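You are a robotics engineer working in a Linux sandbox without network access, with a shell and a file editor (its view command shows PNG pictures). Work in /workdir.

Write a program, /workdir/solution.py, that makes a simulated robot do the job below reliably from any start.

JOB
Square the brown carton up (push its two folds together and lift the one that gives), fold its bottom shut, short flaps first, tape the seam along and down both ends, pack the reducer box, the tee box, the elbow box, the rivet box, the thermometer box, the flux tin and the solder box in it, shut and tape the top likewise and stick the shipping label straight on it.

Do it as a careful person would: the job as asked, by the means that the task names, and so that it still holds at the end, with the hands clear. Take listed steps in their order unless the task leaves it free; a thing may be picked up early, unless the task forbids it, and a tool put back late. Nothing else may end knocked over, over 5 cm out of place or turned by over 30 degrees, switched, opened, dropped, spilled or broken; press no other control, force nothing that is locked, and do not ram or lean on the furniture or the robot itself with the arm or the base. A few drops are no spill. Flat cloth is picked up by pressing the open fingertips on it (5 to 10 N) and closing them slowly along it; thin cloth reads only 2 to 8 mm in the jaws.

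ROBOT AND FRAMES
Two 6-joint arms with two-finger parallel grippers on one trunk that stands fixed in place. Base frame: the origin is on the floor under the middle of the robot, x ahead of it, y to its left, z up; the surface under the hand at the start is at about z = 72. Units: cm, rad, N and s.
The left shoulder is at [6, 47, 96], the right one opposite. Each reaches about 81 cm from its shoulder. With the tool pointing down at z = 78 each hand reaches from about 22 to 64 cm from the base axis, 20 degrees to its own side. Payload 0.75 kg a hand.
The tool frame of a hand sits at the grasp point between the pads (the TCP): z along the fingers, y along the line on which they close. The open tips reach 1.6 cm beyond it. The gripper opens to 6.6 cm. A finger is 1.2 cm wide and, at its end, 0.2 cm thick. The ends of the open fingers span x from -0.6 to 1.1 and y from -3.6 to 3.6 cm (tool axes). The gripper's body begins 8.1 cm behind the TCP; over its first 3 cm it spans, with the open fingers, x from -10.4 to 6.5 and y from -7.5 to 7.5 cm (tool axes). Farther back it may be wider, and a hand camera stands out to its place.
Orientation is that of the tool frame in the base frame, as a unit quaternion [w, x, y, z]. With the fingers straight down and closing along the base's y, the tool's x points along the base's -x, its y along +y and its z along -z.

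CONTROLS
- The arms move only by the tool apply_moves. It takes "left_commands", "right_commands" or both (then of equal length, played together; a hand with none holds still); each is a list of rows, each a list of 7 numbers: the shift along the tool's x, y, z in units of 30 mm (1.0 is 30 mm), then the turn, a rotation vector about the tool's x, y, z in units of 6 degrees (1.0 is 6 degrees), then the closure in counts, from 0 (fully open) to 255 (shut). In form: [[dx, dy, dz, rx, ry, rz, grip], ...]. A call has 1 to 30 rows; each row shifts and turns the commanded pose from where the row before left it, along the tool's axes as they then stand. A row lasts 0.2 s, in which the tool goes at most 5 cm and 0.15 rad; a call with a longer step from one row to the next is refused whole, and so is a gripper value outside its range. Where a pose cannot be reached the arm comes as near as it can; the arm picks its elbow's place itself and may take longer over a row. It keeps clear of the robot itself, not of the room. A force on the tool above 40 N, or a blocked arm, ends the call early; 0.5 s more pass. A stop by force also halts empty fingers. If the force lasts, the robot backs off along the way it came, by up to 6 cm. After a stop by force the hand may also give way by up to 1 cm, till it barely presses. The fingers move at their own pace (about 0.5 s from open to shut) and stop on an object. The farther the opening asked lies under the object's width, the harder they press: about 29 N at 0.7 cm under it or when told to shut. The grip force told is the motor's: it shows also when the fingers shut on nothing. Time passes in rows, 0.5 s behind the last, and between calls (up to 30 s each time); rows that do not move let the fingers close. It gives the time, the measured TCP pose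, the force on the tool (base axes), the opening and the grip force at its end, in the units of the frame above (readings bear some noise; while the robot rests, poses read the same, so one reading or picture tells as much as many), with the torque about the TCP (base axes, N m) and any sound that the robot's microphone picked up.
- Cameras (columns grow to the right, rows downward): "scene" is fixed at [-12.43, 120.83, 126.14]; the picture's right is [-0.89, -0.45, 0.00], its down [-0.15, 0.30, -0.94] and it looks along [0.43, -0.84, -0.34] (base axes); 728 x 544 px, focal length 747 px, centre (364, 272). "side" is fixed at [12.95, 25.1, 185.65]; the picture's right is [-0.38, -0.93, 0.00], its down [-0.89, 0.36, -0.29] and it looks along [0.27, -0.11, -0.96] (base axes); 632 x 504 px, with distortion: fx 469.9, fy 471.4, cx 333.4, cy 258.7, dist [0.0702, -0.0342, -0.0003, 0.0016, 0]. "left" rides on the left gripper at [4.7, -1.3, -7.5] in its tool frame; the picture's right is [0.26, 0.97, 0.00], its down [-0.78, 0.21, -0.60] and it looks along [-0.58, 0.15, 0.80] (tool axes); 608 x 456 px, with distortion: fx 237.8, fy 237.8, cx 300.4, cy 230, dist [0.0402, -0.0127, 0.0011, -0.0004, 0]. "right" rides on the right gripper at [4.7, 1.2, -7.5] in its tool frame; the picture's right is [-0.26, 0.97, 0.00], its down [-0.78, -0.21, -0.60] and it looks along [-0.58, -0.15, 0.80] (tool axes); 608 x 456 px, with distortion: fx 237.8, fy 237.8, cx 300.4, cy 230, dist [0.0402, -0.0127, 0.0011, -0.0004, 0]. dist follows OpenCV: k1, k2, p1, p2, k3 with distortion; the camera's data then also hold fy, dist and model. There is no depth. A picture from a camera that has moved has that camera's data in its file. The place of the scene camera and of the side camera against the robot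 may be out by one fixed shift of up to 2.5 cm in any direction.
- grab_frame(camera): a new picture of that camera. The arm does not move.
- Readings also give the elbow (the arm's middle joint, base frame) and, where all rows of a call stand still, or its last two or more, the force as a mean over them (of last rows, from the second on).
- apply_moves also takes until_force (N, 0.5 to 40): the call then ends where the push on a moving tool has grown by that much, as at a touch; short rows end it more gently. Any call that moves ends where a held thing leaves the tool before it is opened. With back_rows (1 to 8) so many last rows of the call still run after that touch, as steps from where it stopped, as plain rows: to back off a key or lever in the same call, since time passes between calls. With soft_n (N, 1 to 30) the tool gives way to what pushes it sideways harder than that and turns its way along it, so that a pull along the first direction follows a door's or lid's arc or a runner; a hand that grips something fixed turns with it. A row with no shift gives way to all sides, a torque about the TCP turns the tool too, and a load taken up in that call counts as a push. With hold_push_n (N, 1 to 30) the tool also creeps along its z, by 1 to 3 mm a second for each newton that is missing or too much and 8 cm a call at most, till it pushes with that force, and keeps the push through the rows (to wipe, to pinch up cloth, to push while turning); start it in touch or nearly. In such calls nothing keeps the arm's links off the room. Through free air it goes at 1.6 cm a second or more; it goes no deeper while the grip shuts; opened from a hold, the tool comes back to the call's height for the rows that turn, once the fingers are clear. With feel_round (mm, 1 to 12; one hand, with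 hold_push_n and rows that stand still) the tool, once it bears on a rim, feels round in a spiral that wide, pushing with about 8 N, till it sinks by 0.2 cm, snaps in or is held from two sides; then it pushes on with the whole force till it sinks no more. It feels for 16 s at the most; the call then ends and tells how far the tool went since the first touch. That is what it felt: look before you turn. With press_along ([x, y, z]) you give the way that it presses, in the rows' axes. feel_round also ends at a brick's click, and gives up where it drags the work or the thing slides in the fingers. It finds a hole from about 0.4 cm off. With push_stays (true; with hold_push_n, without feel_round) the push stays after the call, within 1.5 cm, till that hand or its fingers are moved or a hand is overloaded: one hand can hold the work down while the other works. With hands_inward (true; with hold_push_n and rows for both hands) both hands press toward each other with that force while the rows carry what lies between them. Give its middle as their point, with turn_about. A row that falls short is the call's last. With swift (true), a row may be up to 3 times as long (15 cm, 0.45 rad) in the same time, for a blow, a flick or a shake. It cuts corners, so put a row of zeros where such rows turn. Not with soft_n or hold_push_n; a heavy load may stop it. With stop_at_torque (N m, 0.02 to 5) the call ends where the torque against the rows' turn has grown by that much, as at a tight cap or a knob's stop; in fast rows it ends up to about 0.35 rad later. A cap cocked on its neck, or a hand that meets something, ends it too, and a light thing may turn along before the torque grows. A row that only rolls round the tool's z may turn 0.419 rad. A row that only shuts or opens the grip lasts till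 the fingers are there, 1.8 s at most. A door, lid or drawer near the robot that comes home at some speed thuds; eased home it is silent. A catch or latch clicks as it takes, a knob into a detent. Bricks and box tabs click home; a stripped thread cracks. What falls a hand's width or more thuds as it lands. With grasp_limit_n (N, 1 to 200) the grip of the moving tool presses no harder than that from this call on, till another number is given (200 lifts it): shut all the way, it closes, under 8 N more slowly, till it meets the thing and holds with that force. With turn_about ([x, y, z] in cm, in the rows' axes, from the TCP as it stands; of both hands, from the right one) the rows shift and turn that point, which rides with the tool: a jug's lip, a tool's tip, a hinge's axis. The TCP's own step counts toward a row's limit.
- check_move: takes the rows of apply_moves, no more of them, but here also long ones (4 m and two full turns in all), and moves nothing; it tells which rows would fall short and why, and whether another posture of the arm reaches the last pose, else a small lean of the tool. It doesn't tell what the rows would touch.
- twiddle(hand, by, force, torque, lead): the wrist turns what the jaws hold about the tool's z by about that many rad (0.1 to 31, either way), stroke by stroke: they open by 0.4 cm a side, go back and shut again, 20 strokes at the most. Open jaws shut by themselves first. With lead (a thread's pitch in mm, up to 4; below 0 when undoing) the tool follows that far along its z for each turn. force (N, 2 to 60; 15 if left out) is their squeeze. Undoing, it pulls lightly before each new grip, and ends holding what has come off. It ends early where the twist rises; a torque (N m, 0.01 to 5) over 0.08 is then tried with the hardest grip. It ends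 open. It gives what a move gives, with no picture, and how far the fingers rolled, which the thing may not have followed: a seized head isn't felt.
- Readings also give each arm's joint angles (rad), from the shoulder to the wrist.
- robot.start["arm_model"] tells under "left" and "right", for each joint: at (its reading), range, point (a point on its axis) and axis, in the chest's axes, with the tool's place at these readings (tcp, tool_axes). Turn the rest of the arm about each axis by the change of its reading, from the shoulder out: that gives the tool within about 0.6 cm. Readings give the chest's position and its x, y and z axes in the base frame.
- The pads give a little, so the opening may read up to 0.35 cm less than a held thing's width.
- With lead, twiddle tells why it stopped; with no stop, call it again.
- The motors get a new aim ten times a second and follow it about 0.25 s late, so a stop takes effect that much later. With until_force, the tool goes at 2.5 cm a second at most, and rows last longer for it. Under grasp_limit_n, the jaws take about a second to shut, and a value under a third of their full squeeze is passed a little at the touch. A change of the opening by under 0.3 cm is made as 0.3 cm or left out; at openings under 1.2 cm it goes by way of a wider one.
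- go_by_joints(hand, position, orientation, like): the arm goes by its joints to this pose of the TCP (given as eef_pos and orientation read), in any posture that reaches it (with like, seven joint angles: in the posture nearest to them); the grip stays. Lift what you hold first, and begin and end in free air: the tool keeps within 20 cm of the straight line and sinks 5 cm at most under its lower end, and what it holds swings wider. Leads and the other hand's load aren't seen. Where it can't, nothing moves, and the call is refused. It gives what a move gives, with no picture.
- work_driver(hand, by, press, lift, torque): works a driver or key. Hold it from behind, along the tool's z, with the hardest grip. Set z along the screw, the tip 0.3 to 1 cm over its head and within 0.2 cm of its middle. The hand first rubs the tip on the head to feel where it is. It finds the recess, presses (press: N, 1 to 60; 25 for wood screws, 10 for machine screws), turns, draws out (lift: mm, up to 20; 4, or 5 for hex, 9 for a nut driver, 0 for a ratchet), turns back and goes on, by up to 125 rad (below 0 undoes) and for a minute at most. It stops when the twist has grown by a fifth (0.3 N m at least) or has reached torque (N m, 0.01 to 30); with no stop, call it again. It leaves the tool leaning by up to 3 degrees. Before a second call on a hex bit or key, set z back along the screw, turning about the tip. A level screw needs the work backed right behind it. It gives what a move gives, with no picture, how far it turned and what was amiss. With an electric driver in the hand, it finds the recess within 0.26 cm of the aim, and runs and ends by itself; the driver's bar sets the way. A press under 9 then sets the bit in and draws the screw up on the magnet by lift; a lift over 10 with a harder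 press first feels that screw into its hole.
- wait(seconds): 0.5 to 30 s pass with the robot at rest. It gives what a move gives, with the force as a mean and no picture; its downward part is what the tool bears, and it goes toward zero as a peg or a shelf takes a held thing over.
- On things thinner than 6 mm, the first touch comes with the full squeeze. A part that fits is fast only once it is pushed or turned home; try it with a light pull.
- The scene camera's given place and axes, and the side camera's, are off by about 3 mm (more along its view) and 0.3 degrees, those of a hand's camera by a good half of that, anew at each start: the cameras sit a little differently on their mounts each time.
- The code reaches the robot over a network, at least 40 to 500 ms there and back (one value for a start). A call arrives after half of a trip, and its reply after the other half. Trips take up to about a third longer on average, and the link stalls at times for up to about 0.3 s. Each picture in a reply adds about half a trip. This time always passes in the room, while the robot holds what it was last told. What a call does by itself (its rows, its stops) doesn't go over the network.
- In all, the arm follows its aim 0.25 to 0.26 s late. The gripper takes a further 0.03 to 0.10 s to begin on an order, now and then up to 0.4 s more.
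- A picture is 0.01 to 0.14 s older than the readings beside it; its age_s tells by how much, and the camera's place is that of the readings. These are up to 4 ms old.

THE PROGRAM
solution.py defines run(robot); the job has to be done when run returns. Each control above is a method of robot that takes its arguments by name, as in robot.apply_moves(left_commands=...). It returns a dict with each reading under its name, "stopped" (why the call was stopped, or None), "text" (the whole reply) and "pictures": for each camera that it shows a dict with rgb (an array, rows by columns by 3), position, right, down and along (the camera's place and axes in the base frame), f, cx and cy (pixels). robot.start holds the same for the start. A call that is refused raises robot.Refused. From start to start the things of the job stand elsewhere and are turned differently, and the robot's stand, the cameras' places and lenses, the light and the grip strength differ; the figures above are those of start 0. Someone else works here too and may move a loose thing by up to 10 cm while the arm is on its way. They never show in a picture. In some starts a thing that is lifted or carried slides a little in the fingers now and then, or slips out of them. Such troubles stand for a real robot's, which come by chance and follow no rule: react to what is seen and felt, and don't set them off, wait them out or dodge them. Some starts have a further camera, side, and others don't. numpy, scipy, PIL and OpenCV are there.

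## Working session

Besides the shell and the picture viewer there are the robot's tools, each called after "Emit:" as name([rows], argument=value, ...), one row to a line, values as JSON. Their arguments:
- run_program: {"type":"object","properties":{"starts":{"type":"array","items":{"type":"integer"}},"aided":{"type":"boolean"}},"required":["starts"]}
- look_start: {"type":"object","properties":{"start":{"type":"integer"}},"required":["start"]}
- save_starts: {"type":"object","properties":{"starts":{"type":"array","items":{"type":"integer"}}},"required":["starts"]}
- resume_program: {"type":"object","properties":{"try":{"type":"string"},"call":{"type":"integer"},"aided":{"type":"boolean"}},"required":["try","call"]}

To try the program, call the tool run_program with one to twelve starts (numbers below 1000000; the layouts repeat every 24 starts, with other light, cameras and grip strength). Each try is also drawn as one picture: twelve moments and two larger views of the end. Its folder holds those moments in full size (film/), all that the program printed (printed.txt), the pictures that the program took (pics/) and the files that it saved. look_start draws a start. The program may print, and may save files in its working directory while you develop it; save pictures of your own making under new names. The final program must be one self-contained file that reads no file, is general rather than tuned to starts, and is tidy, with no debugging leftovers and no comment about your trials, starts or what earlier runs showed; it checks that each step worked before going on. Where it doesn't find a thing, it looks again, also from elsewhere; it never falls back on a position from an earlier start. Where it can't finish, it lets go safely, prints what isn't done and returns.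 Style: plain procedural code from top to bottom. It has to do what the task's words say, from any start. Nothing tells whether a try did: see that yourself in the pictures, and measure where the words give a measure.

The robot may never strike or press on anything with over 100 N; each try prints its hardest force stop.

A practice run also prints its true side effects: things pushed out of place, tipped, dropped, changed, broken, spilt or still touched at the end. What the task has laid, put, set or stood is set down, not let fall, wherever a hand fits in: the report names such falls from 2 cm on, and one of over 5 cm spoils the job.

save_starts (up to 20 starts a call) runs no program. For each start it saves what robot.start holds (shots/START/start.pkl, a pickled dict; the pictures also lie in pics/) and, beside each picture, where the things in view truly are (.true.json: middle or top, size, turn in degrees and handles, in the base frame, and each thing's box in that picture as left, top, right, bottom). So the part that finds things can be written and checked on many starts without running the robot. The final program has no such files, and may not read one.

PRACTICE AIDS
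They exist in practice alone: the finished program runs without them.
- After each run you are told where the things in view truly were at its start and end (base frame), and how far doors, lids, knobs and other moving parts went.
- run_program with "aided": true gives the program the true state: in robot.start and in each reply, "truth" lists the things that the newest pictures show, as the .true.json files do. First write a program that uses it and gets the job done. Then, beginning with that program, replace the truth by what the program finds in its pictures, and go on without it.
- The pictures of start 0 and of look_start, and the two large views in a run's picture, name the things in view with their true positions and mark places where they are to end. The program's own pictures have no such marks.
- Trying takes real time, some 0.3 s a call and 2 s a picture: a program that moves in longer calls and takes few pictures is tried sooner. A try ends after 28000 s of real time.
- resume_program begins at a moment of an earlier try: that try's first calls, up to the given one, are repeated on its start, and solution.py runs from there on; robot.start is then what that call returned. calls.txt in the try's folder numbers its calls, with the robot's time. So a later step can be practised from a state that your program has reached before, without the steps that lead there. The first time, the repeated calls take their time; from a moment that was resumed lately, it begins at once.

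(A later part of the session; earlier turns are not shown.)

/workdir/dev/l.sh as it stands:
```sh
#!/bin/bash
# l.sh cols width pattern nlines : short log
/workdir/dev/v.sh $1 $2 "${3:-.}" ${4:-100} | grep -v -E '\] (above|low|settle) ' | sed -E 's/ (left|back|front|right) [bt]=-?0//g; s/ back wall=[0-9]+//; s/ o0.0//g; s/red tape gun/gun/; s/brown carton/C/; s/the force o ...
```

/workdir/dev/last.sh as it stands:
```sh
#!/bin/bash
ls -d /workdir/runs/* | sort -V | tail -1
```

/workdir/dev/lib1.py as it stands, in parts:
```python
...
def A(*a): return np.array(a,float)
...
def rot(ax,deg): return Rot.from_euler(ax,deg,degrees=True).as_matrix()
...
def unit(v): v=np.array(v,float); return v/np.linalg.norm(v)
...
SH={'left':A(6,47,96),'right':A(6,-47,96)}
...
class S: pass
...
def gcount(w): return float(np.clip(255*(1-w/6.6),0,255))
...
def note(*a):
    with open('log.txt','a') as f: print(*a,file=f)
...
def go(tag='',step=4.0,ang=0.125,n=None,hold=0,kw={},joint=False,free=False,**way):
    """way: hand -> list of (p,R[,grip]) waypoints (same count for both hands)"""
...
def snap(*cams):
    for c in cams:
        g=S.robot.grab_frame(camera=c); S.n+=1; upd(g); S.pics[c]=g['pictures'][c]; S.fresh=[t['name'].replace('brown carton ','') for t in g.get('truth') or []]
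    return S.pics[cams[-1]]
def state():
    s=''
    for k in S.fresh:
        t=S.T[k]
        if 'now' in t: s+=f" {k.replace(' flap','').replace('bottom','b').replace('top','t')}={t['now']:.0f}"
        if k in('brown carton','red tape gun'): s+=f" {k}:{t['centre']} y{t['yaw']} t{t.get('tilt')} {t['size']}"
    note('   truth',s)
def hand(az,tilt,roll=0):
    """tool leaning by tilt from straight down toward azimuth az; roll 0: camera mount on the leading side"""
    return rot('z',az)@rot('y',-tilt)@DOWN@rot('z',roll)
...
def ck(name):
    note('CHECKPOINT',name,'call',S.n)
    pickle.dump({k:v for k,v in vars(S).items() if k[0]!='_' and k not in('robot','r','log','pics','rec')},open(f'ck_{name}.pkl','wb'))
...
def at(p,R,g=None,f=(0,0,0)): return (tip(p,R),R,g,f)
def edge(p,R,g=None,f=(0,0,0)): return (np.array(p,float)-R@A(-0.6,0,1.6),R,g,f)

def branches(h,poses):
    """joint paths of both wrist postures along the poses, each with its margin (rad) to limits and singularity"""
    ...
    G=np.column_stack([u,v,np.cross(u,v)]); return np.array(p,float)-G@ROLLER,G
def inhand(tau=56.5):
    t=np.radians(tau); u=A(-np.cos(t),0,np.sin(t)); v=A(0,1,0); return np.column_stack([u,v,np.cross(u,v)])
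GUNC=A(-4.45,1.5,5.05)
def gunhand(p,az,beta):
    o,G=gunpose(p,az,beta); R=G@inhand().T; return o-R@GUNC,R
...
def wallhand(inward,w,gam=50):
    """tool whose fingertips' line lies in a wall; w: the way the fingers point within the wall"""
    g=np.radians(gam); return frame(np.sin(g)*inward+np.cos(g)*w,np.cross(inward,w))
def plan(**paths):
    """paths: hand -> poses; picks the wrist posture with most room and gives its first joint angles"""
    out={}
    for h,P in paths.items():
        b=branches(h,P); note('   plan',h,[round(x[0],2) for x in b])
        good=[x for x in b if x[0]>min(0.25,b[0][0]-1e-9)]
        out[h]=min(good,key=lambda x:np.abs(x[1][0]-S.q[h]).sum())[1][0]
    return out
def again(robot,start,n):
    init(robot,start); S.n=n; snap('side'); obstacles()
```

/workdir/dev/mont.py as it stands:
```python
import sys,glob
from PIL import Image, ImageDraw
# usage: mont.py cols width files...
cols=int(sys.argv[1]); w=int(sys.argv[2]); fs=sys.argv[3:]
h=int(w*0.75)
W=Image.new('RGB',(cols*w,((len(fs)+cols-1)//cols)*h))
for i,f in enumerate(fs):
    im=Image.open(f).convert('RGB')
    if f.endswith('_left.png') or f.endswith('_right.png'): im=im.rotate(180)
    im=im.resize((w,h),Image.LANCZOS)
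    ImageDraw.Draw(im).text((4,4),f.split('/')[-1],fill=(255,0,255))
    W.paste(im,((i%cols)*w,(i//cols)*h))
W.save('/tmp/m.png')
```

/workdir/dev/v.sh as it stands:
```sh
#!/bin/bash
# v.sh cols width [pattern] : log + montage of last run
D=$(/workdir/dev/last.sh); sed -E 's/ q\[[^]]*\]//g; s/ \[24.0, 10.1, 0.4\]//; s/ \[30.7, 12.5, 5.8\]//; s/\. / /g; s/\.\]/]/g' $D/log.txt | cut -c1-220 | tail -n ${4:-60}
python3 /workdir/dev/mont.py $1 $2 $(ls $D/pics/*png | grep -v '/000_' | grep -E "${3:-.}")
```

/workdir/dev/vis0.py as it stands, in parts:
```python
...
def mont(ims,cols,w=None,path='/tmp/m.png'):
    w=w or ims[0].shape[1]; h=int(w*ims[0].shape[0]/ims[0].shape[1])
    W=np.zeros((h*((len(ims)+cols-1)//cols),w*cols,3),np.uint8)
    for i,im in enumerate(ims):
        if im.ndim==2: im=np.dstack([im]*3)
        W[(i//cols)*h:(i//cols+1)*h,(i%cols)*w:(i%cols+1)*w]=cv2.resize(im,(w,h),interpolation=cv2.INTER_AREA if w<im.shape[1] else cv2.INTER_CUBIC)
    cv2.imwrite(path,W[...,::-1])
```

View /tmp/m.png

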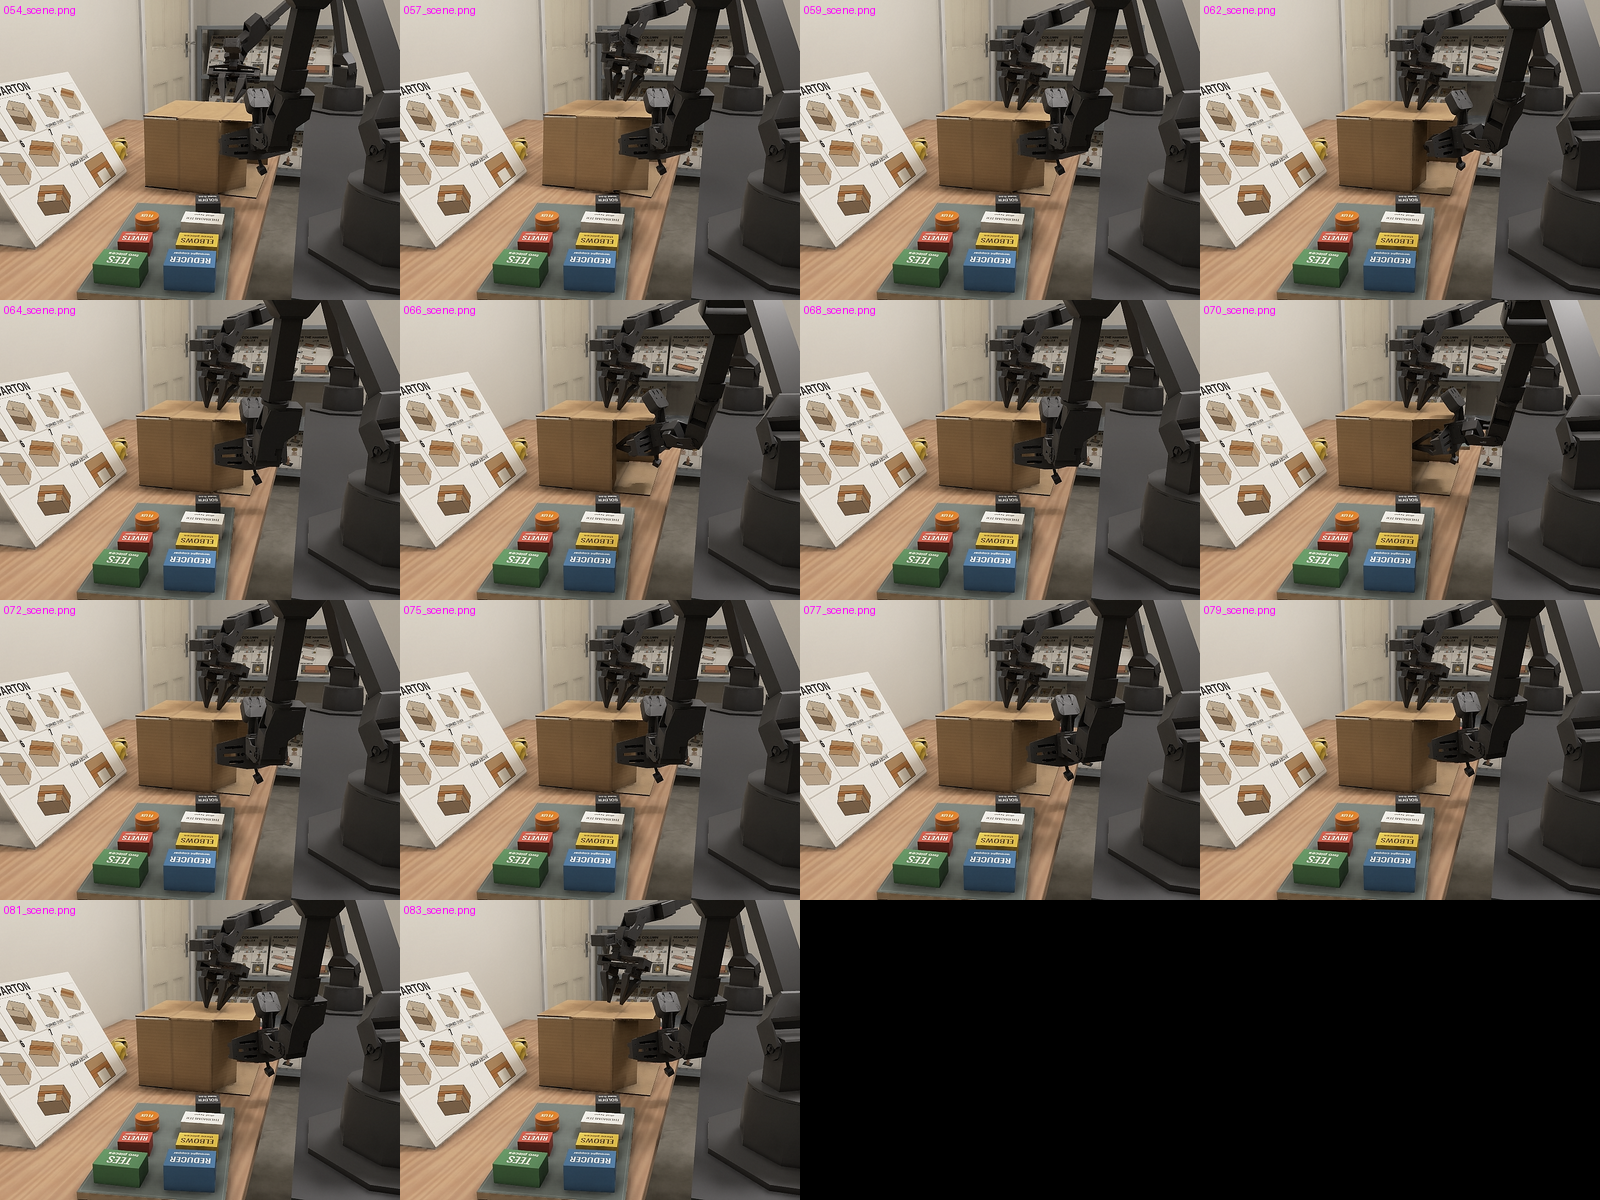

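```bash
cd /workdir
cat >> dev/lib1.py <<'EOF'
def boxpose():
    """centre of the tube and its axes (long, toward the top, toward the back wall)"""
    c=S.T['brown carton']; C=A(*c['centre']); ex=rot('z',c['yaw'])@A(1,0,0)
    if 'back wall' in S.fresh: O=(C+A(*S.T['back wall']['centre']))/2
    elif 'left wall' in S.fresh: O=A(*S.T['left wall']['centre'])+12.175*ex
    else: O=A(*S.T['right wall']['centre'])-12.175*ex
    d=O-C; n=unit(d-ex*(d@ex))
    return O,np.column_stack([ex,np.cross(n,ex),n])
EOF
cat > dev/e9.py <<'EOF'
def run(robot):
    again(robot,8,69)
    O,B=boxpose(); ex,ey,n=B.T; note(O,B.ravel())
    RLb=B.T@wallhand(ex,unit(ey-n)); RRb=B.T@wallhand(-ex,unit(ey-n)); g=gcount(3)
    def L(O,B,out=0,f=0): return edge(O+B@A(-12.35-out,-2,-1),B@RLb,g,f*B[:,0])
    def R_(O,B,out=0,f=0): return edge(O+B@A(12.35+out,-2,1),B@RRb,g,-f*B[:,0])
    B1=rot('z',-90); O1=A(40,-4,82)
    path=[(O+1*Z,B),(O1,B1)]
    for th in (15,30,45,60,75,90):
        t=np.radians(th); path.append((A(40,-4,72+13.55*np.sin(t)+8.85*np.cos(t)+1),B1@rot('x',-th)))
    B2=B1@rot('x',-90)
    path+=[(A(40,-4,86),B2),(A(40,-4,85.55),B2)]
    q=plan(left=[L(O+6*Z,B,3),L(O,B)]+[L(*p) for p in path],right=[R_(O+6*Z,B,4),R_(O,B)]+[R_(*p) for p in path])
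    go('back',left=(S.cmd['left'][0]+A(-3,3,0),))
    go('up',left=[(S.cmd['left'][0]+A(-2,8,2),),(S.cmd['left'][0]+A(-2,12,14),)],right=(S.cmd['right'][0]+A(0,-14,4),))
    go('above',joint=q,free=True,left=L(O+8*Z,B,3),right=R_(O+8*Z,B,3))
    go('low',free=True,left=L(O,B,2),right=R_(O,B,2))
    ck('beside')
    go('in',step=0.7,left=[L(O,B,0.5),L(O,B,0,10)],right=[R_(O,B,0.5),R_(O,B,0,10)]); snap('scene'); state()
    for i,j in ((0,2),(2,5),(5,8),(8,10)):
        go('carry',step=2,ang=0.1,left=[L(*p,0,10) for p in path[i:j]],right=[R_(*p,0,10) for p in path[i:j]]); snap('scene'); state()
    ck('stood')
    go('out',step=1,left=L(*path[-1],3),right=R_(*path[-1],3)); snap('scene','side'); state()
    ck('free')
EOF
cat dev/lib1.py dev/e9.py > solution.py; tail -2 runs/024_start8/calls.txt
```

```text
68 128.0 s apply_moves
69 128.4 s grab_frame
```

Emit:
resume_program(try="024_start8", call=69, aided=true)

```text
start 8: the program ran to its end; ended at 154 s after 18 calls; force stops 0; side effects: none; picture: runs/025_start8/film.png
truly, at the start (base frame, cm): brown carton middle [45.4, 2.7, 72.2], turned -90.0 degrees; reducer box middle [32.1, 45.3, 75.2], turned 9.0 degrees; brown carton inside top [41.0, 2.7, 80.8], turned -90.0 degrees; tee box middle [42.4, 46.7, 74.8], turned 4.0 degrees; elbow box middle [33.1, 37.6, 74.6], turned 8.0 degrees; rivet box middle [43.5, 39.0, 74.5], turned 11.0 degrees; thermometer box middle [34.2, 29.9, 74.7], turned 5.0 degrees; flux tin middle [44.5, 31.2, 74.6], turned 7.0 degrees; solder box middle [35.2, 22.1, 75.0], turned 10.0 degrees; shipping label middle [54.9, -49.4, 80.7], turned -80.0 degrees; brown carton front bottom flap middle [36.1, 2.7, 72.2], turned to 0.0 degrees (shut 90.0, open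 0.0); brown carton left bottom flap middle [36.4, 6.2, 72.9], turned to 0.0 degrees (shut 90.0, open 0.0); brown carton back bottom flap middle [36.1, -14.3, 73.2], turned to 0.0 degrees (shut 90.0, open 0.0); brown carton left wall middle [45.4, 6.2, 72.9], turned to 2.0 degrees (shut 90.0, open 0.0); order board middle [38.8, 34.4, 72.6], turned 7.0 degrees; brown carton back wall middle [45.5, -14.3, 73.2], turned to 178.0 degrees (shut 90.0, open 0.0)
truly, at the end (base frame, cm): brown carton middle [30.6, -3.8, 85.6], turned -88.0 degrees; reducer box middle [32.1, 45.3, 75.2], turned 9.0 degrees; brown carton inside top [39.3, -3.5, 90.1], turned -88.0 degrees; tee box middle [42.4, 46.7, 74.8], turned 4.0 degrees; elbow box middle [33.1, 37.6, 74.6], turned 8.0 degrees; rivet box middle [43.5, 39.0, 74.5], turned 11.0 degrees; thermometer box middle [34.2, 29.9, 74.7], turned 5.0 degrees; flux tin middle [44.5, 31.2, 74.6], turned 7.0 degrees; solder box middle [35.1, 22.6, 75.0], turned 16.0 degrees; shipping label middle [54.9, -49.4, 80.7], turned -80.0 degrees; brown carton left wall middle [38.9, 8.2, 85.6], turned to 86.9 degrees (shut 90.0, open 0.0); brown carton right wall middle [39.7, -16.2, 85.6], turned to 86.9 degrees (shut 90.0, open 0.0); brown carton right bottom flap middle [39.6, -16.2, 94.6], turned to -0.0 degrees (shut 90.0, open 0.0); brown carton left bottom flap middle [38.8, 4.6, 92.7], turned to 56.7 degrees (shut 90.0, open 0.0); brown carton left top flap middle [38.9, 8.2, 76.7], turned to 0.0 degrees (shut 90.0, open 0.0); brown carton right top flap middle [39.7, -16.2, 76.7], turned to 0.1 degrees (shut 90.0, open 0.0)
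truly, parts that move: brown carton front bottom flap turns from 90 (shut) to 0 (open) degrees: 0 at the start, -4.4 to 0.1 on the way, -0.6 at the end; brown carton left bottom flap turns from 90 (shut) to 0 (open) degrees: 0 at the start, 0 to 107 on the way, 56.7 at the end; brown carton back bottom flap turns from 90 (shut) to 0 (open) degrees: 0 at the start, -2.9 to 0 on the way, -1.2 at the end; brown carton left wall turns from 90 (shut) to 0 (open) degrees: 2 at the start, 2 to 90.6 on the way, 86.9 at the end; brown carton back wall turns from 90 (shut) to 0 (open) degrees: 178 at the start, 89.4 to 178 on the way, 92.7 at the end; brown carton right wall turns from 90 (shut) to 0 (open) degrees: 87.9 at the start, 78.7 to 90.6 on the way, 86.9 at the end; brown carton right bottom flap turns from 90 (shut) to 0 (open) degrees: -0 at the start, -0 to -0 on the way, -0 at the end; brown carton back top flap turns from 90 (shut) to 0 (open) degrees: 0 at the start, 0 to 0 on the way, 0 at the end
```

```bash
cd /workdir; dev/l.sh 4 400 'side|scene'; cat $(dev/last.sh)/printed.txt | tail
```

```text
[42.55 -4.25 80.85] [ 0.02  1    0   -1    0.02  0    0   -0    1  ]
   plan left [np.float64(0.51), np.float64(-1.95)]
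   plan right [np.float64(0.41), np.float64(-1.9)]
[71 130] back l p[31 4.6 82.9] d[0 0 0] a0 F[0 3 3] SHORT n: row 1 (row 1: the arm would meet the robot's body; short by 2.3 cm and 0.017 rad)
[72 133] up l p[28.7 16.5 96.8] d[-0.3 -0 -0.1] a0 F[3 -4 -3] r p[39.7 -17.5 97.9] d[-0.1 0 1.2] a2 F[6 4 -1] o4.0
CHECKPOINT beside call 74
[75 140] in l p[39.8 9.5 80.4] d[-0.1 -0.2 0.2] a1 F[-3 11 4] o3.0 r p[40.6 -17.9 82.6] d[0.2 0.4 0.3] a1 F[-4 -11 4] o3.0
   truth  C:[42.6, -3.8, 72.2] y-88.0 t0 left wall=88 right wall=88 left b=57
[77 142] carry l p[37.3 9.9 80.8] d[-0.3 -0.1 -0.6] a1 F[4 2 -8] o3.0 r p[37.5 -17.5 83.3] d[-0.1 0.4 -0.1] a1 F[4 -3 -6] o3.0
   truth  C:[39.8, -3.6, 72.7] y-89.0 t1 left wall=88 right wall=88 left b=57
[79 145] carry l p[37.2 9.7 89.9] d[-0.6 -0.3 -0.2] a1 F[-5 8 0] o3.0 r p[39.3 -17.5 92 ] d[-0 0.5 0.5] a2 F[-4 -9 0] o3.0
   truth  C:[33.4, -3.8, 82.5] y-89.0 t46 left wall=87 right wall=87 left b=57
[81 149] carry l p[38.9 9.5 89 ] d[-0.5 -0.5 0.1] a0 F[-7 12 1] o3.0 r p[41.6 -17.4 89.5] d[0.2 0.5 0.6] a2 F[-5 -10 1] o3.0
   truth  C:[30.7, -4.3, 86.6] y-89.0 t91 left wall=90 right wall=90 left b=57
[83 151] carry l p[39.2 9.4 88.6] d[-0.2 -0.6 0.6] a1 F[-1 9 6] o3.0 r p[41.9 -17.6 88.5] d[0.5 0.3 0.6] a2 F[-2 -11 2] o3.0
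   truth  C:[30.8, -4.2, 85.6] y-89.0 t90 left wall=89 right wall=89 left b=57
CHECKPOINT stood call 84
[85 153] out l p[39.3 13.3 87.5] d[-0.1 0.3 -0.4] a1 F[7 -3 -4] o3.0 r p[41.7 -21 87.8] d[0.3 -0 -0.2] a1 F[7 2 -3] o3.0
   truth  C:[30.6, -3.8, 85.6] y-88.0 t90 left wall=87 right wall=87 left b=57
CHECKPOINT free call 87
```

View /tmp/m.png

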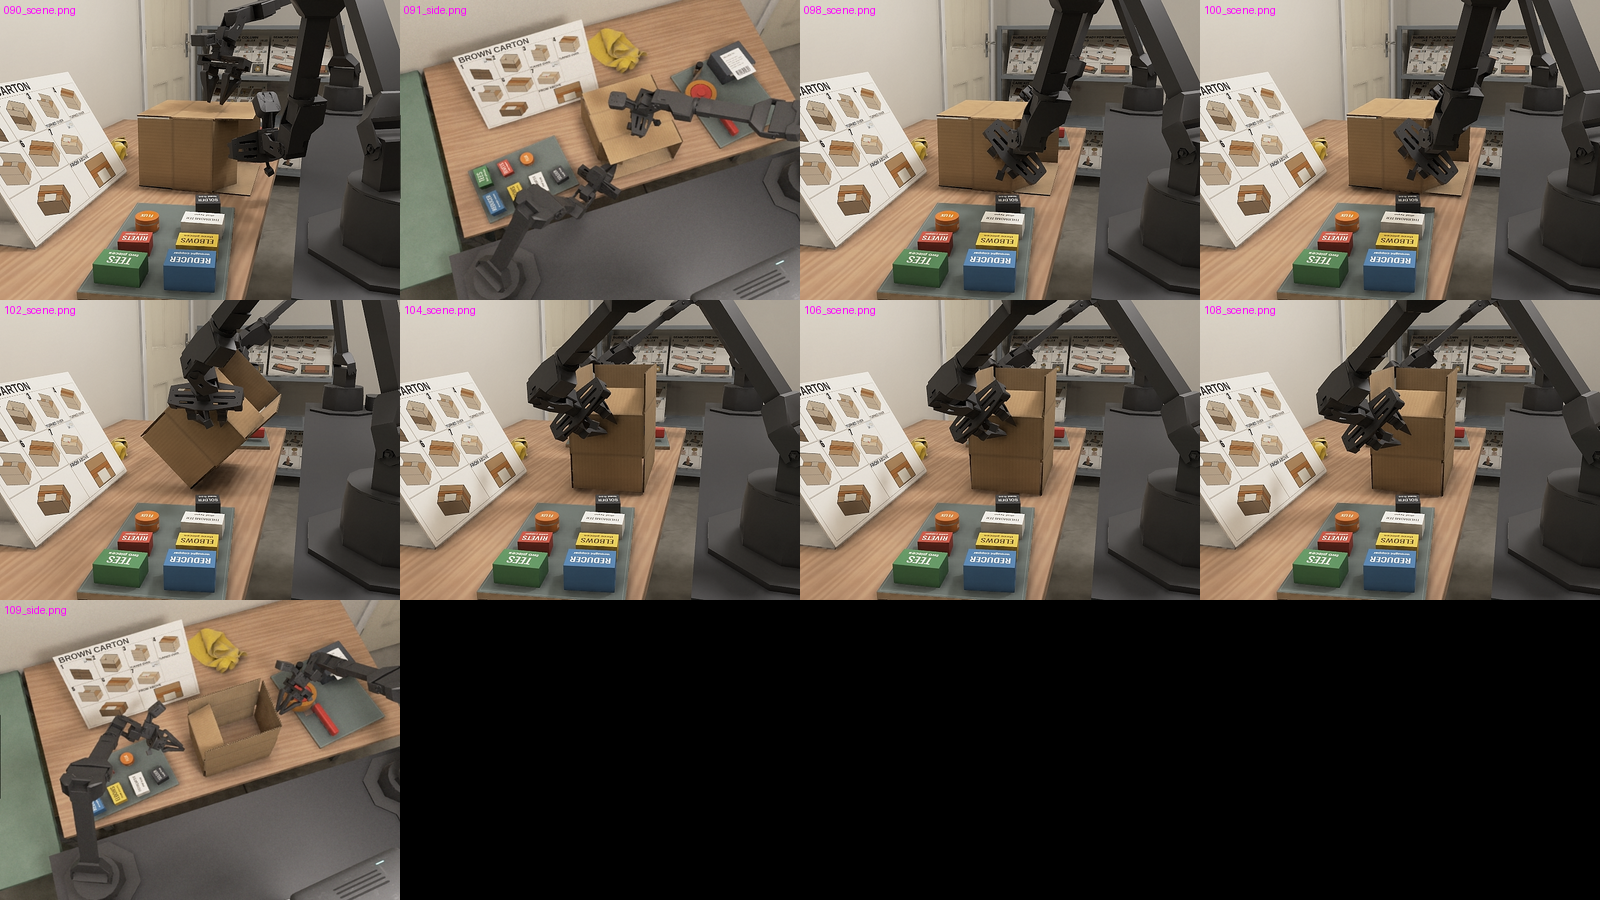

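```bash
cd /workdir
python3 - <<'EOF'
import pickle,glob,numpy as np
for n in range(24):
    s=pickle.load(open(f'/workdir/shots/{n}/start.pkl','rb')); c=s['pictures']['scene']; print(n,np.round(c['position']),np.round(c['along'],1),end=' | ')
EOF
python3 dev/mont.py 3 520 shots/{1,2,3,5,6,10}/pics/000_scene.png
```

```text
0 [-12. 121. 126.] [ 0.4 -0.8 -0.3] | 1 [ -0. 104. 107.] [ 0.5 -0.8 -0.3] | 2 [ -4. 177. 133.] [ 0.3 -0.9 -0.3] | 3 [ 13. 107. 108.] [ 0.3 -0.9 -0.3] | 4 [  9.  93. 127.] [ 0.5 -0.7 -0.5] | 5 [ -6. 120. 144.] [ 0.3 -0.8 -0.5] | 6 [   0. -115.  126.] [ 0.3  0.9 -0.3] | 7 [ 24.  96. 106.] [ 0.2 -0.9 -0.3] | 8 [ 17.  96. 107.] [ 0.2 -0.9 -0.3] | 9 [  9.  90. 113.] [ 0.4 -0.8 -0.3] | 10 [-10.  95. 126.] [ 0.6 -0.7 -0.5] | 11 [ -0.  77. 125.] [ 0.6 -0.7 -0.5] | 12 [ 12. 100. 106.] [ 0.3 -0.9 -0.3] | 13 [ -3. 115. 140.] [ 0.4 -0.8 -0.5] | 14 [ 14.  94. 109.] [ 0.3 -0.9 -0.3] | 15 [ 10.  91. 111.] [ 0.5 -0.8 -0.3] | 16 [ 22. 104. 115.] [ 0.3 -0.9 -0.3] | 17 [ 26. 101. 131.] [ 0.2 -0.8 -0.5] | 18 [  7. -87. 112.] [ 0.5  0.8 -0.3] | 19 [ -2.  86. 126.] [ 0.6 -0.7 -0.4] | 20 [ 76.  20. 222.] [-0.3 -0.1 -1. ] | 21 [  0. 129. 116.] [ 0.4 -0.9 -0.2] | 22 [ -3.  82. 121.] [ 0.6 -0.7 -0.4] | 23 [ 15. 106. 122.] [ 0.3 -0.8 -0.4] | 
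```

View /tmp/m.png

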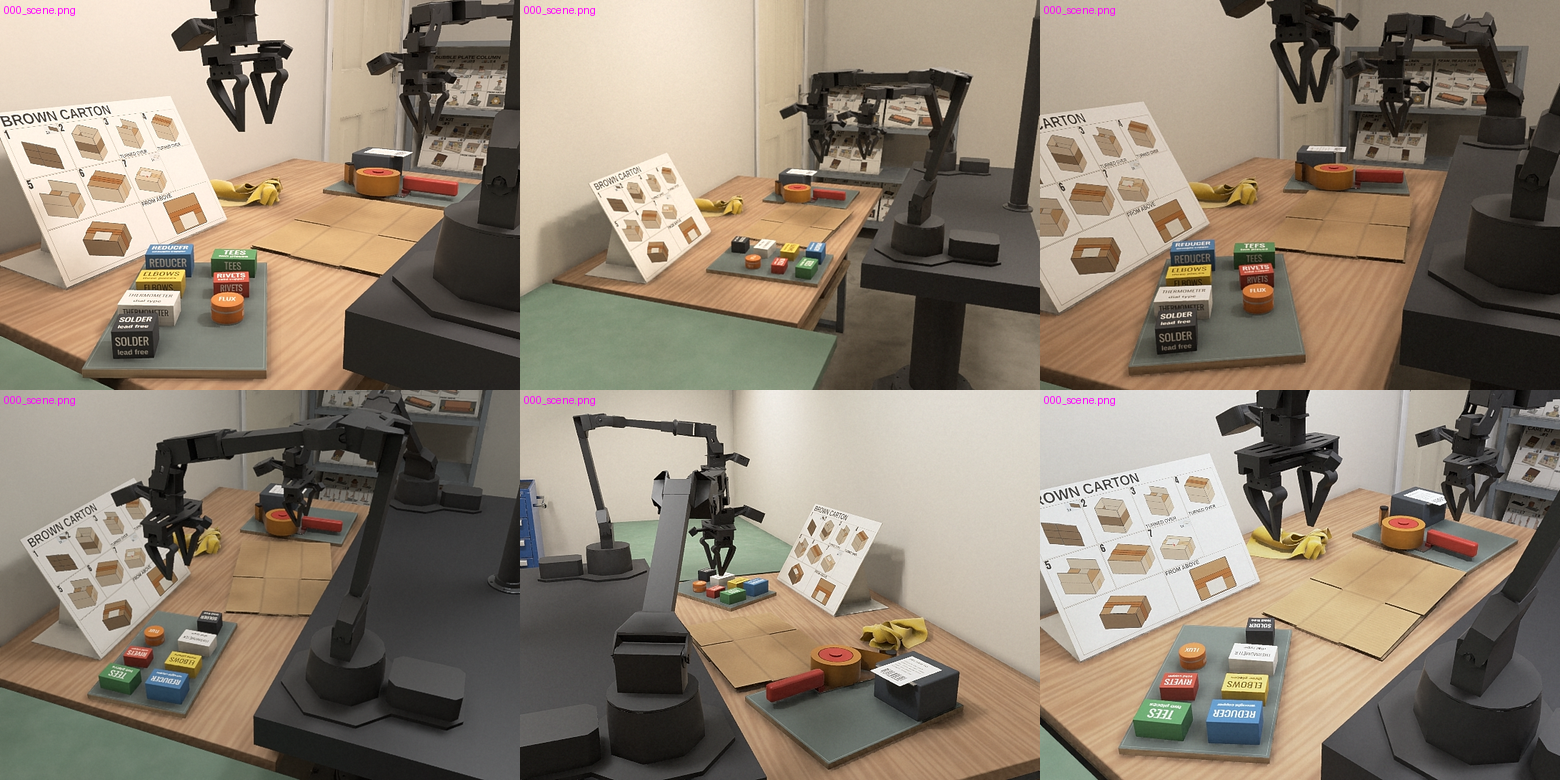

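```bash
cd /workdir; sed -i 's/GUNC=A(-4.45,1.5,5.05)/GUNC=A(-4.65,1.6,5.0)/; s/def inhand(tau=56.5)/def inhand(tau=56)/; s/S.obst\[.platform.\]=(A(-10,0,70),np.eye(3),(54,130,16))/S.obst["platform"]=(A(-10,0,73),np.eye(3),(54,130,20))/' dev/lib1.py
cat > /tmp/t.py <<'EOF'
exec(open('/workdir/dev/lib1.py').read())
S.off={h:np.zeros(6) for h in SH}
def tapepath(O,az,top,beta=60):
    X=rot('z',az)@A(1,0,0); o=A(*O,top)
    return [gunhand(o-14*X-5*Z,az,beta),gunhand(o-14*X+1.5*Z,az,beta),gunhand(o+14*X+1.5*Z,az,beta),gunhand(o+14*X-5*Z,az,beta),gunhand(o+14.5*X-5*Z,az,beta+25)]
for top in (91.3,82.8):
  for beta in (50,60):
    print('top',top,'beta',beta,' az 135 150 165 180 195 210')
    for O in ((36,-8),(40,-8),(44,-8),(36,-2),(40,-2),(44,-2),(40,4)):
        s=''
        for az in (135,150,165,180,195,210):
            b=branches('right',tapepath(O,az,top,beta)); s+=f' {b[0][0]:5.2f}{"" if b[0][1] is None else "+" if b[0][1][0][4]>0 else "-"}'.ljust(8)
        print(O,s)
EOF
python3 /tmp/t.py
```

```text
top 91.3 beta 50  az 135 150 165 180 195 210
(36, -8)  -9.00    0.32-   0.23-  -0.04-  -0.15+   0.62+ 
(40, -8)  -9.00    0.33-   0.15-  -0.14-   0.11+   0.66+ 
(44, -8)  -9.00    0.28-   0.08-  -0.30+   0.45+   0.72+ 
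(36, -2)  -9.00   -9.00    0.23-  -0.00-  -0.18+   0.65+ 
(40, -2)  -9.00   -9.00    0.17-  -0.08-   0.02+   0.67+ 
(44, -2)  -9.00   -9.00    0.11-  -0.16-   0.28+   0.74+ 
(40, 4)  -9.00   -9.00    0.18-  -0.05-   0.00+   0.58+ 
top 91.3 beta 60  az 135 150 165 180 195 210
(36, -8)  -9.00    0.13-  -0.09-  -0.22+   0.39+   0.82+ 
(40, -8)  -9.00    0.07-  -0.16-  -0.05+   0.67+   0.77+ 
(44, -8)  -9.00    0.01-  -0.22-   0.13+   0.73+   0.52+ 
(36, -2)  -9.00    0.15-  -0.05-  -0.21+   0.32+   0.71+ 
(40, -2)  -9.00    0.10-  -0.11-  -0.07+   0.55+   0.38+ 
(44, -2)  -9.00    0.04-  -0.16-   0.08+  -9.00   -9.00  
(40, 4)  -9.00   -9.00   -0.08-  -9.00   -9.00   -9.00  
top 82.8 beta 50  az 135 150 165 180 195 210
(36, -8)   0.30+   0.47-   0.33-  -0.02-  -0.72+   0.27+ 
(40, -8)   0.30+   0.42-   0.24-  -0.16-  -0.59+   0.43+ 
(44, -8)   0.24+   0.36-   0.14-  -0.76+  -0.36+   0.50+ 
(36, -2)  -9.00    0.39-   0.32-   0.03-  -0.73+   0.11+ 
(40, -2)  -9.00    0.40-   0.24-  -0.08-  -0.63+   0.24+ 
(44, -2)  -9.00    0.35-   0.16-  -0.18-  -0.48+   0.42+ 
(40, 4)  -9.00   -9.00    0.23-  -0.03-  -0.55+   0.14+ 
top 82.8 beta 60  az 135 150 165 180 195 210
(36, -8)   0.33-   0.20-  -0.09-  -0.53+   0.18+   0.59+ 
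(40, -8)   0.30-   0.12-  -0.18-  -0.37+   0.45+   0.65+ 
(44, -8)   0.25-   0.04-  -0.26-  -0.16+   0.47+   0.64+ 
(36, -2)  -9.00    0.20-  -0.04-  -0.48+   0.07+   0.57+ 
(40, -2)  -9.00    0.14-  -0.12-  -0.35+   0.43+   0.61+ 
(44, -2)  -9.00    0.07-  -0.18-  -0.18+   0.46+   0.46+ 
(40, 4)  -9.00   -9.00   -0.07-  -0.28+   0.33+   0.33+ 
```

```bash
cd /workdir
cat > dev/e11.py <<'EOF'
def run(robot):
    again(robot,8,87)
    O,B=boxpose(); ex=B[:,0]; yaw=S.T['brown carton']['yaw']; note(O,B.ravel())
    def short(s,a,r):
        t=np.radians(a); H=O+s*12*ex+4.7*Z
        p=H+r*(Z*np.cos(t)-s*ex*np.sin(t))+0.55*(s*ex*np.cos(t)+Z*np.sin(t))
        return at(p,hand(yaw+(180 if s>0 else 0),np.interp(a,[0,60,150],[35,20,5]))@rot('z',-90*s),255)
    arc=[(-12,6.5),(15,6.5),(40,6.5),(65,6.2),(90,5.5),(110,5),(125,4.5),(140,4),(150,3.8)]
    def up(w,d): return (w[0]+d*Z,)+w[1:]
    q=plan(left=[up(short(-1,*arc[0]),5)]+[short(-1,*a) for a in arc],right=[up(short(1,*arc[0]),5)]+[short(1,*a) for a in arc])
    go('up',left=(S.cmd['left'][0]+A(0,4,12),),right=(S.cmd['right'][0]+A(0,-4,12),))
    go('above',joint=q,free=True,left=up(short(-1,*arc[0]),3),right=up(short(1,*arc[0]),3))
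    for i,j in ((0,5),(5,7),(7,9)):
        go('fold',step=1.2,left=[short(-1,*a) for a in arc[i:j]],right=[short(1,*a) for a in arc[i:j]]); snap('side'); state()
    go('back',step=1.5,left=[short(-1,110,4.5),short(-1,40,6),up(short(-1,20,6),6)],right=[short(1,110,4.5),short(1,40,6),up(short(1,20,6),6)])
    go('away',left=(S.cmd['left'][0]+A(0,12,0),),right=(S.cmd['right'][0]+A(0,-12,0),)); snap('scene','side'); state()
    ck('short')
EOF
cat dev/lib1.py dev/e11.py > solution.py
```

```text
(no output)
```

Emit:
resume_program(try="025_start8", call=87, aided=true)

```text
start 8: the program ran to its end; ended at 185 s after 14 calls; force stops 0; side effects: none; picture: runs/026_start8/film.png
truly, at the start (base frame, cm): brown carton middle [45.4, 2.7, 72.2], turned -90.0 degrees; reducer box middle [32.1, 45.3, 75.2], turned 9.0 degrees; brown carton inside top [41.0, 2.7, 80.8], turned -90.0 degrees; tee box middle [42.4, 46.7, 74.8], turned 4.0 degrees; elbow box middle [33.1, 37.6, 74.6], turned 8.0 degrees; rivet box middle [43.5, 39.0, 74.5], turned 11.0 degrees; thermometer box middle [34.2, 29.9, 74.7], turned 5.0 degrees; flux tin middle [44.5, 31.2, 74.6], turned 7.0 degrees; solder box middle [35.2, 22.1, 75.0], turned 10.0 degrees; shipping label middle [54.9, -49.4, 80.7], turned -80.0 degrees; brown carton front bottom flap middle [36.1, 2.7, 72.2], turned to 0.0 degrees (shut 90.0, open 0.0); brown carton left bottom flap middle [36.4, 6.2, 72.9], turned to 0.0 degrees (shut 90.0, open 0.0); brown carton back bottom flap middle [36.1, -14.3, 73.2], turned to 0.0 degrees (shut 90.0, open 0.0); brown carton left wall middle [45.4, 6.2, 72.9], turned to 2.0 degrees (shut 90.0, open 0.0); order board middle [38.8, 34.4, 72.6], turned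 7.0 degrees; brown carton back wall middle [45.5, -14.3, 73.2], turned to 178.0 degrees (shut 90.0, open 0.0)
truly, at the end (base frame, cm): brown carton middle [30.4, 3.3, 85.6], turned -85.0 degrees; reducer box middle [32.1, 45.3, 75.2], turned 9.0 degrees; brown carton inside top [39.1, 4.1, 90.1], turned -85.0 degrees; tee box middle [42.4, 46.7, 74.8], turned 4.0 degrees; elbow box middle [33.1, 37.6, 74.6], turned 8.0 degrees; rivet box middle [43.5, 39.0, 74.5], turned 11.0 degrees; thermometer box middle [34.2, 29.9, 74.7], turned 5.0 degrees; flux tin middle [44.5, 31.2, 74.6], turned 7.0 degrees; solder box middle [35.1, 22.6, 75.0], turned 16.0 degrees; shipping label middle [54.9, -49.4, 80.7], turned -80.0 degrees; brown carton left bottom flap middle [38.1, 11.9, 92.6], turned to 58.6 degrees (shut 90.0, open 0.0); brown carton left wall middle [38.0, 15.6, 85.6], turned to 86.0 degrees (shut 90.0, open 0.0); brown carton back bottom flap middle [47.9, 3.7, 95.0], turned to -1.2 degrees (shut 90.0, open 0.0); brown carton front bottom flap middle [30.2, 3.2, 95.0], turned to -2.5 degrees (shut 90.0, open 0.0); brown carton right bottom flap middle [40.2, -8.7, 94.6], turned to -0.1 degrees (shut 90.0, open 0.0); brown carton back wall middle [47.8, 3.7, 85.6], turned to 94.0 degrees (shut 90.0, open 0.0)
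truly, parts that move: brown carton front bottom flap turns from 90 (shut) to 0 (open) degrees: 0 at the start, -2.5 to 0 on the way, -2.5 at the end; brown carton left bottom flap turns from 90 (shut) to 0 (open) degrees: 0 at the start, 0 to 58.6 on the way, 58.6 at the end; brown carton back bottom flap turns from 90 (shut) to 0 (open) degrees: 0 at the start, -1.2 to 0 on the way, -1.2 at the end; brown carton left wall turns from 90 (shut) to 0 (open) degrees: 2 at the start, 2 to 90 on the way, 86 at the end; brown carton back wall turns from 90 (shut) to 0 (open) degrees: 178 at the start, 92.1 to 178 on the way, 94 at the end; brown carton back top flap turns from 90 (shut) to 0 (open) degrees: 0 at the start, 0 to 0 on the way, 0 at the end; brown carton right wall turns from 90 (shut) to 0 (open) degrees: 86.9 at the start, 86 to 90 on the way, 86 at the end; brown carton right bottom flap turns from 90 (shut) to 0 (open) degrees: -0 at the start, -8.6 to 1.9 on the way, -0.1 at the end
```

```bash
cd /workdir; dev/l.sh 4 400 'side|scene'; cat $(dev/last.sh)/printed.txt | tail
```

```text
[39.32 -3.97 85.6 ] [ 0.03  0    1   -1    0    0.03  0   -1    0  ]
   plan left [np.float64(0.27), np.float64(-0.1)]
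   plan right [np.float64(0.05), np.float64(-0.09)]
[89 156] up l p[39.3 17.5 100.3] d[0.1 0.2 0.8] a1 F[1 -0 -4] o3.0 r p[41.4 -25.2 100.6] d[-0.2 -0.3 0.9] a1 F[1 1 -4] o3.0
[92 173] fold l p[39 3.2 93 ] d[-0 0.2 0.6] a1 F[-5 6 -2] r p[39.8 -11.2 93.1] d[0.2 -0.4 0.7] a1 F[-4 -4 -0]
   truth  C:[30.6, 2.0, 85.6] y-86.0 t90 right b=2 left b=57 right wall=86 front b=-2 back b=-1
[94 176] fold l p[38.7 3.9 90.7] d[-0.3 -0.4 1 ] a2 F[1 -2 4] r p[39.7 -12.2 90.9] d[0.1 0.1 1.2] a1 F[0 -0 11]
   truth  C:[30.6, 2.4, 85.6] y-86.0 t90 right b=1 right wall=86 left b=57 front b=-2 back b=-1
[96 178] fold l p[38.3 4.9 90.1] d[-0.6 -0.8 1.2] a2 F[2 -7 7] r p[39.9 -13.1 91 ] d[0.2 0.6 2.1] a3 F[-1 1 17]
   truth  C:[30.4, 3.2, 85.6] y-85.0 t90 right b=-9 right wall=86 left b=59 front b=-2 back b=-1
[98 181] back l p[38.9 7.5 103.6] d[-0.1 0.2 0.1] a1 F[1 -1 -4] r p[39.6 -15.4 103.9] d[-0.1 -0.2 0.4] a1 F[1 0 -4]
[99 183] away l p[38.9 19.6 103.8] d[-0.1 0.3 0.3] a1 F[6 -3 1] r p[39.6 -27.5 104.1] d[-0.1 -0.3 0.6] a1 F[6 3 0]
   truth  C:[30.4, 3.3, 85.6] y-85.0 t90 left b=59 left wall=86 back b=-1 front b=-2
CHECKPOINT short call 101
```

View /tmp/m.png

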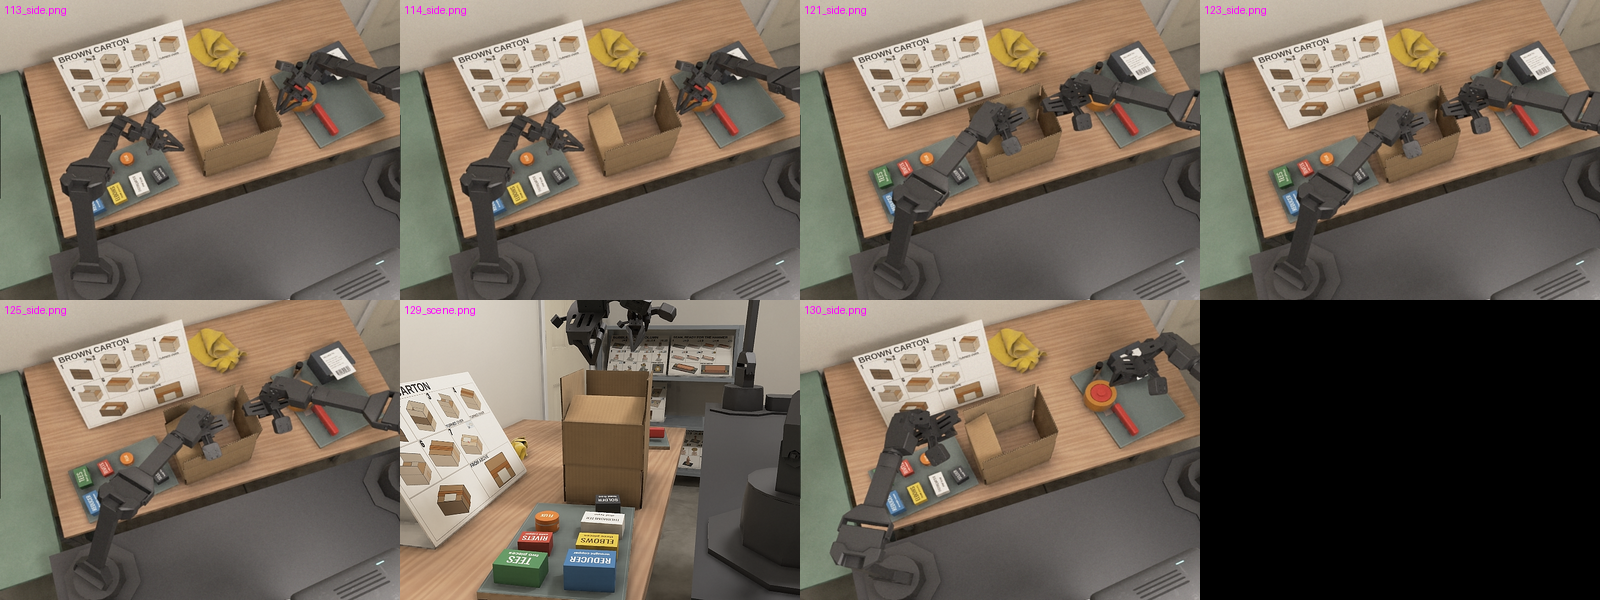

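```bash
cd /workdir; cat > dev/e11.py <<'EOF'
def run(robot):
    again(robot,8,87)
    O,B=boxpose(); ex=B[:,0]; yaw=S.T['brown carton']['yaw']; note(O,B.ravel())
    def short(s,a,r):
        t=np.radians(a); H=O+s*12*ex+4.7*Z
        p=H+r*(Z*np.cos(t)-s*ex*np.sin(t))+0.55*(s*ex*np.cos(t)+Z*np.sin(t))
        return at(p,hand(yaw+(180 if s>0 else 0),np.interp(a,[0,60,150],[35,20,5]))@rot('z',90*s),255)
    arc=[(-12,7),(15,7),(40,6.8),(65,6.2),(90,5.5),(110,5),(125,4.5),(140,4),(150,3.8)]
    def up(w,d): return (w[0]+d*Z,)+w[1:]
    q=plan(left=[up(short(-1,50,5),5)]+[short(-1,*a) for a in arc[3:]],right=[up(short(1,*arc[0]),5)]+[short(1,*a) for a in arc])
    go('up',left=(S.cmd['left'][0]+A(0,4,12),),right=(S.cmd['right'][0]+A(0,-4,12),))
    go('above',joint=q,free=True,left=up(short(-1,50,5),5),right=up(short(1,*arc[0]),3))
    go('anchor',step=1.2,left=[short(-1,50,5),short(-1,75,4.2),short(-1,100,4)]); snap('side'); state()
    go('fold',step=1.2,right=[short(1,*a) for a in arc[:5]]); snap('side'); state()
    for i,j in ((5,7),(7,9)):
        go('fold',step=1.2,left=[short(-1,a,4) for a,r in arc[i:j]],right=[short(1,*a) for a in arc[i:j]]); snap('side'); state()
    go('back',step=1.5,left=[short(-1,110,4.5),short(-1,40,6),up(short(-1,20,6),6)],right=[short(1,110,4.5),short(1,40,6),up(short(1,20,6),6)])
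    go('away',left=(S.cmd['left'][0]+A(0,12,0),),right=(S.cmd['right'][0]+A(0,-12,0),)); snap('scene','side'); state()
    ck('short')
EOF
cat dev/lib1.py dev/e11.py > solution.py
cat > dev/l.sh <<'EOF'
#!/bin/bash
# l.sh cols width pattern nlines : short log; montage of the last pictures matching pattern (5th arg: how many)
D=$(/workdir/dev/last.sh)
sed -E 's/ q\[[^]]*\]//g; s/ \[24.0, 10.1, 0.4\]//; s/ \[30.7, 12.5, 5.8\]//; s/\. / /g; s/\.\]/]/g; s/np.float64//g' $D/log.txt | cut -c1-240 | tail -n ${4:-100} | grep -v -E '\] (above|low|settle|up|away) [^S]*$' | sed -E 's/ (left|back|front|right) [bt]=-?0\b//g; s/ back wall=[0-9]+//; s/ o0.0//g; s/red tape gun/gun/; s/brown carton/C/; s/the force on the tool passed its limit at//'
tail -5 $D/printed.txt
python3 /workdir/dev/mont.py $1 $2 $(ls $D/pics/*png | grep -v '/000_' | grep -E "${3:-.}" | tail -n ${5:-12})
EOF
```

```text
(no output)
```

Emit:
resume_program(try="025_start8", call=87, aided=true)

```text
start 8: the program ran to its end; ended at 184 s after 16 calls; force stops 0; side effects: none; picture: runs/027_start8/film.png
truly, at the start (base frame, cm): brown carton middle [45.4, 2.7, 72.2], turned -90.0 degrees; reducer box middle [32.1, 45.3, 75.2], turned 9.0 degrees; brown carton inside top [41.0, 2.7, 80.8], turned -90.0 degrees; tee box middle [42.4, 46.7, 74.8], turned 4.0 degrees; elbow box middle [33.1, 37.6, 74.6], turned 8.0 degrees; rivet box middle [43.5, 39.0, 74.5], turned 11.0 degrees; thermometer box middle [34.2, 29.9, 74.7], turned 5.0 degrees; flux tin middle [44.5, 31.2, 74.6], turned 7.0 degrees; solder box middle [35.2, 22.1, 75.0], turned 10.0 degrees; shipping label middle [54.9, -49.4, 80.7], turned -80.0 degrees; brown carton front bottom flap middle [36.1, 2.7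, 72.2], turned to 0.0 degrees (shut 90.0, open 0.0); brown carton left bottom flap middle [36.4, 6.2, 72.9], turned to 0.0 degrees (shut 90.0, open 0.0); brown carton back bottom flap middle [36.1, -14.3, 73.2], turned to 0.0 degrees (shut 90.0, open 0.0); brown carton left wall middle [45.4, 6.2, 72.9], turned to 2.0 degrees (shut 90.0, open 0.0); order board middle [38.8, 34.4, 72.6], turned 7.0 degrees; brown carton back wall middle [45.5, -14.3, 73.2], turned to 178.0 degrees (shut 90.0, open 0.0)
truly, at the end (base frame, cm): brown carton middle [30.6, -3.8, 85.6], turned -89.0 degrees; reducer box middle [32.1, 45.3, 75.2], turned 9.0 degrees; brown carton inside top [39.3, -3.6, 90.1], turned -89.0 degrees; tee box middle [42.4, 46.7, 74.8], turned 4.0 degrees; elbow box middle [33.1, 37.6, 74.6], turned 8.0 degrees; rivet box middle [43.5, 39.0, 74.5], turned 11.0 degrees; thermometer box middle [34.2, 29.9, 74.7], turned 5.0 degrees; flux tin middle [44.5, 31.2, 74.6], turned 7.0 degrees; solder box middle [35.1, 22.6, 75.0], turned 16.0 degrees; shipping label middle [54.9, -49.4, 80.7], turned -80.0 degrees; brown carton right bottom flap middle [39.7, -12.1, 91.9], turned to 68.1 degrees (shut 90.0, open 0.0); brown carton left bottom flap middle [38.9, 4.0, 91.1], turned to 79.3 degrees (shut 90.0, open 0.0); brown carton left wall middle [39.0, 8.3, 85.6], turned to 87.5 degrees (shut 90.0, open 0.0); brown carton right wall middle [39.6, -16.1, 85.6], turned to 87.5 degrees (shut 90.0, open 0.0); brown carton front bottom flap middle [30.5, -3.8, 95.0], turned to -1.4 degrees (shut 90.0, open 0.0); brown carton back bottom flap middle [48.1, -4.1, 95.0], turned to -1.3 degrees (shut 90.0, open 0.0)
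truly, parts that move: brown carton front bottom flap turns from 90 (shut) to 0 (open) degrees: 0 at the start, -2 to 0 on the way, -1.4 at the end; brown carton left bottom flap turns from 90 (shut) to 0 (open) degrees: 0 at the start, 0 to 121.6 on the way, 79.3 at the end; brown carton back bottom flap turns from 90 (shut) to 0 (open) degrees: 0 at the start, -1.3 to 0 on the way, -1.3 at the end; brown carton left wall turns from 90 (shut) to 0 (open) degrees: 2 at the start, 2 to 87.7 on the way, 87.5 at the end; brown carton back wall turns from 90 (shut) to 0 (open) degrees: 178 at the start, 92.6 to 178 on the way, 92.6 at the end; brown carton right wall turns from 90 (shut) to 0 (open) degrees: 86.9 at the start, 86.9 to 87.7 on the way, 87.5 at the end; brown carton right bottom flap turns from 90 (shut) to 0 (open) degrees: -0 at the start, -0 to 127.3 on the way, 68.1 at the end; brown carton left top flap turns from 90 (shut) to 0 (open) degrees: 0 at the start, 0 to 0 on the way, 0 at the end
```

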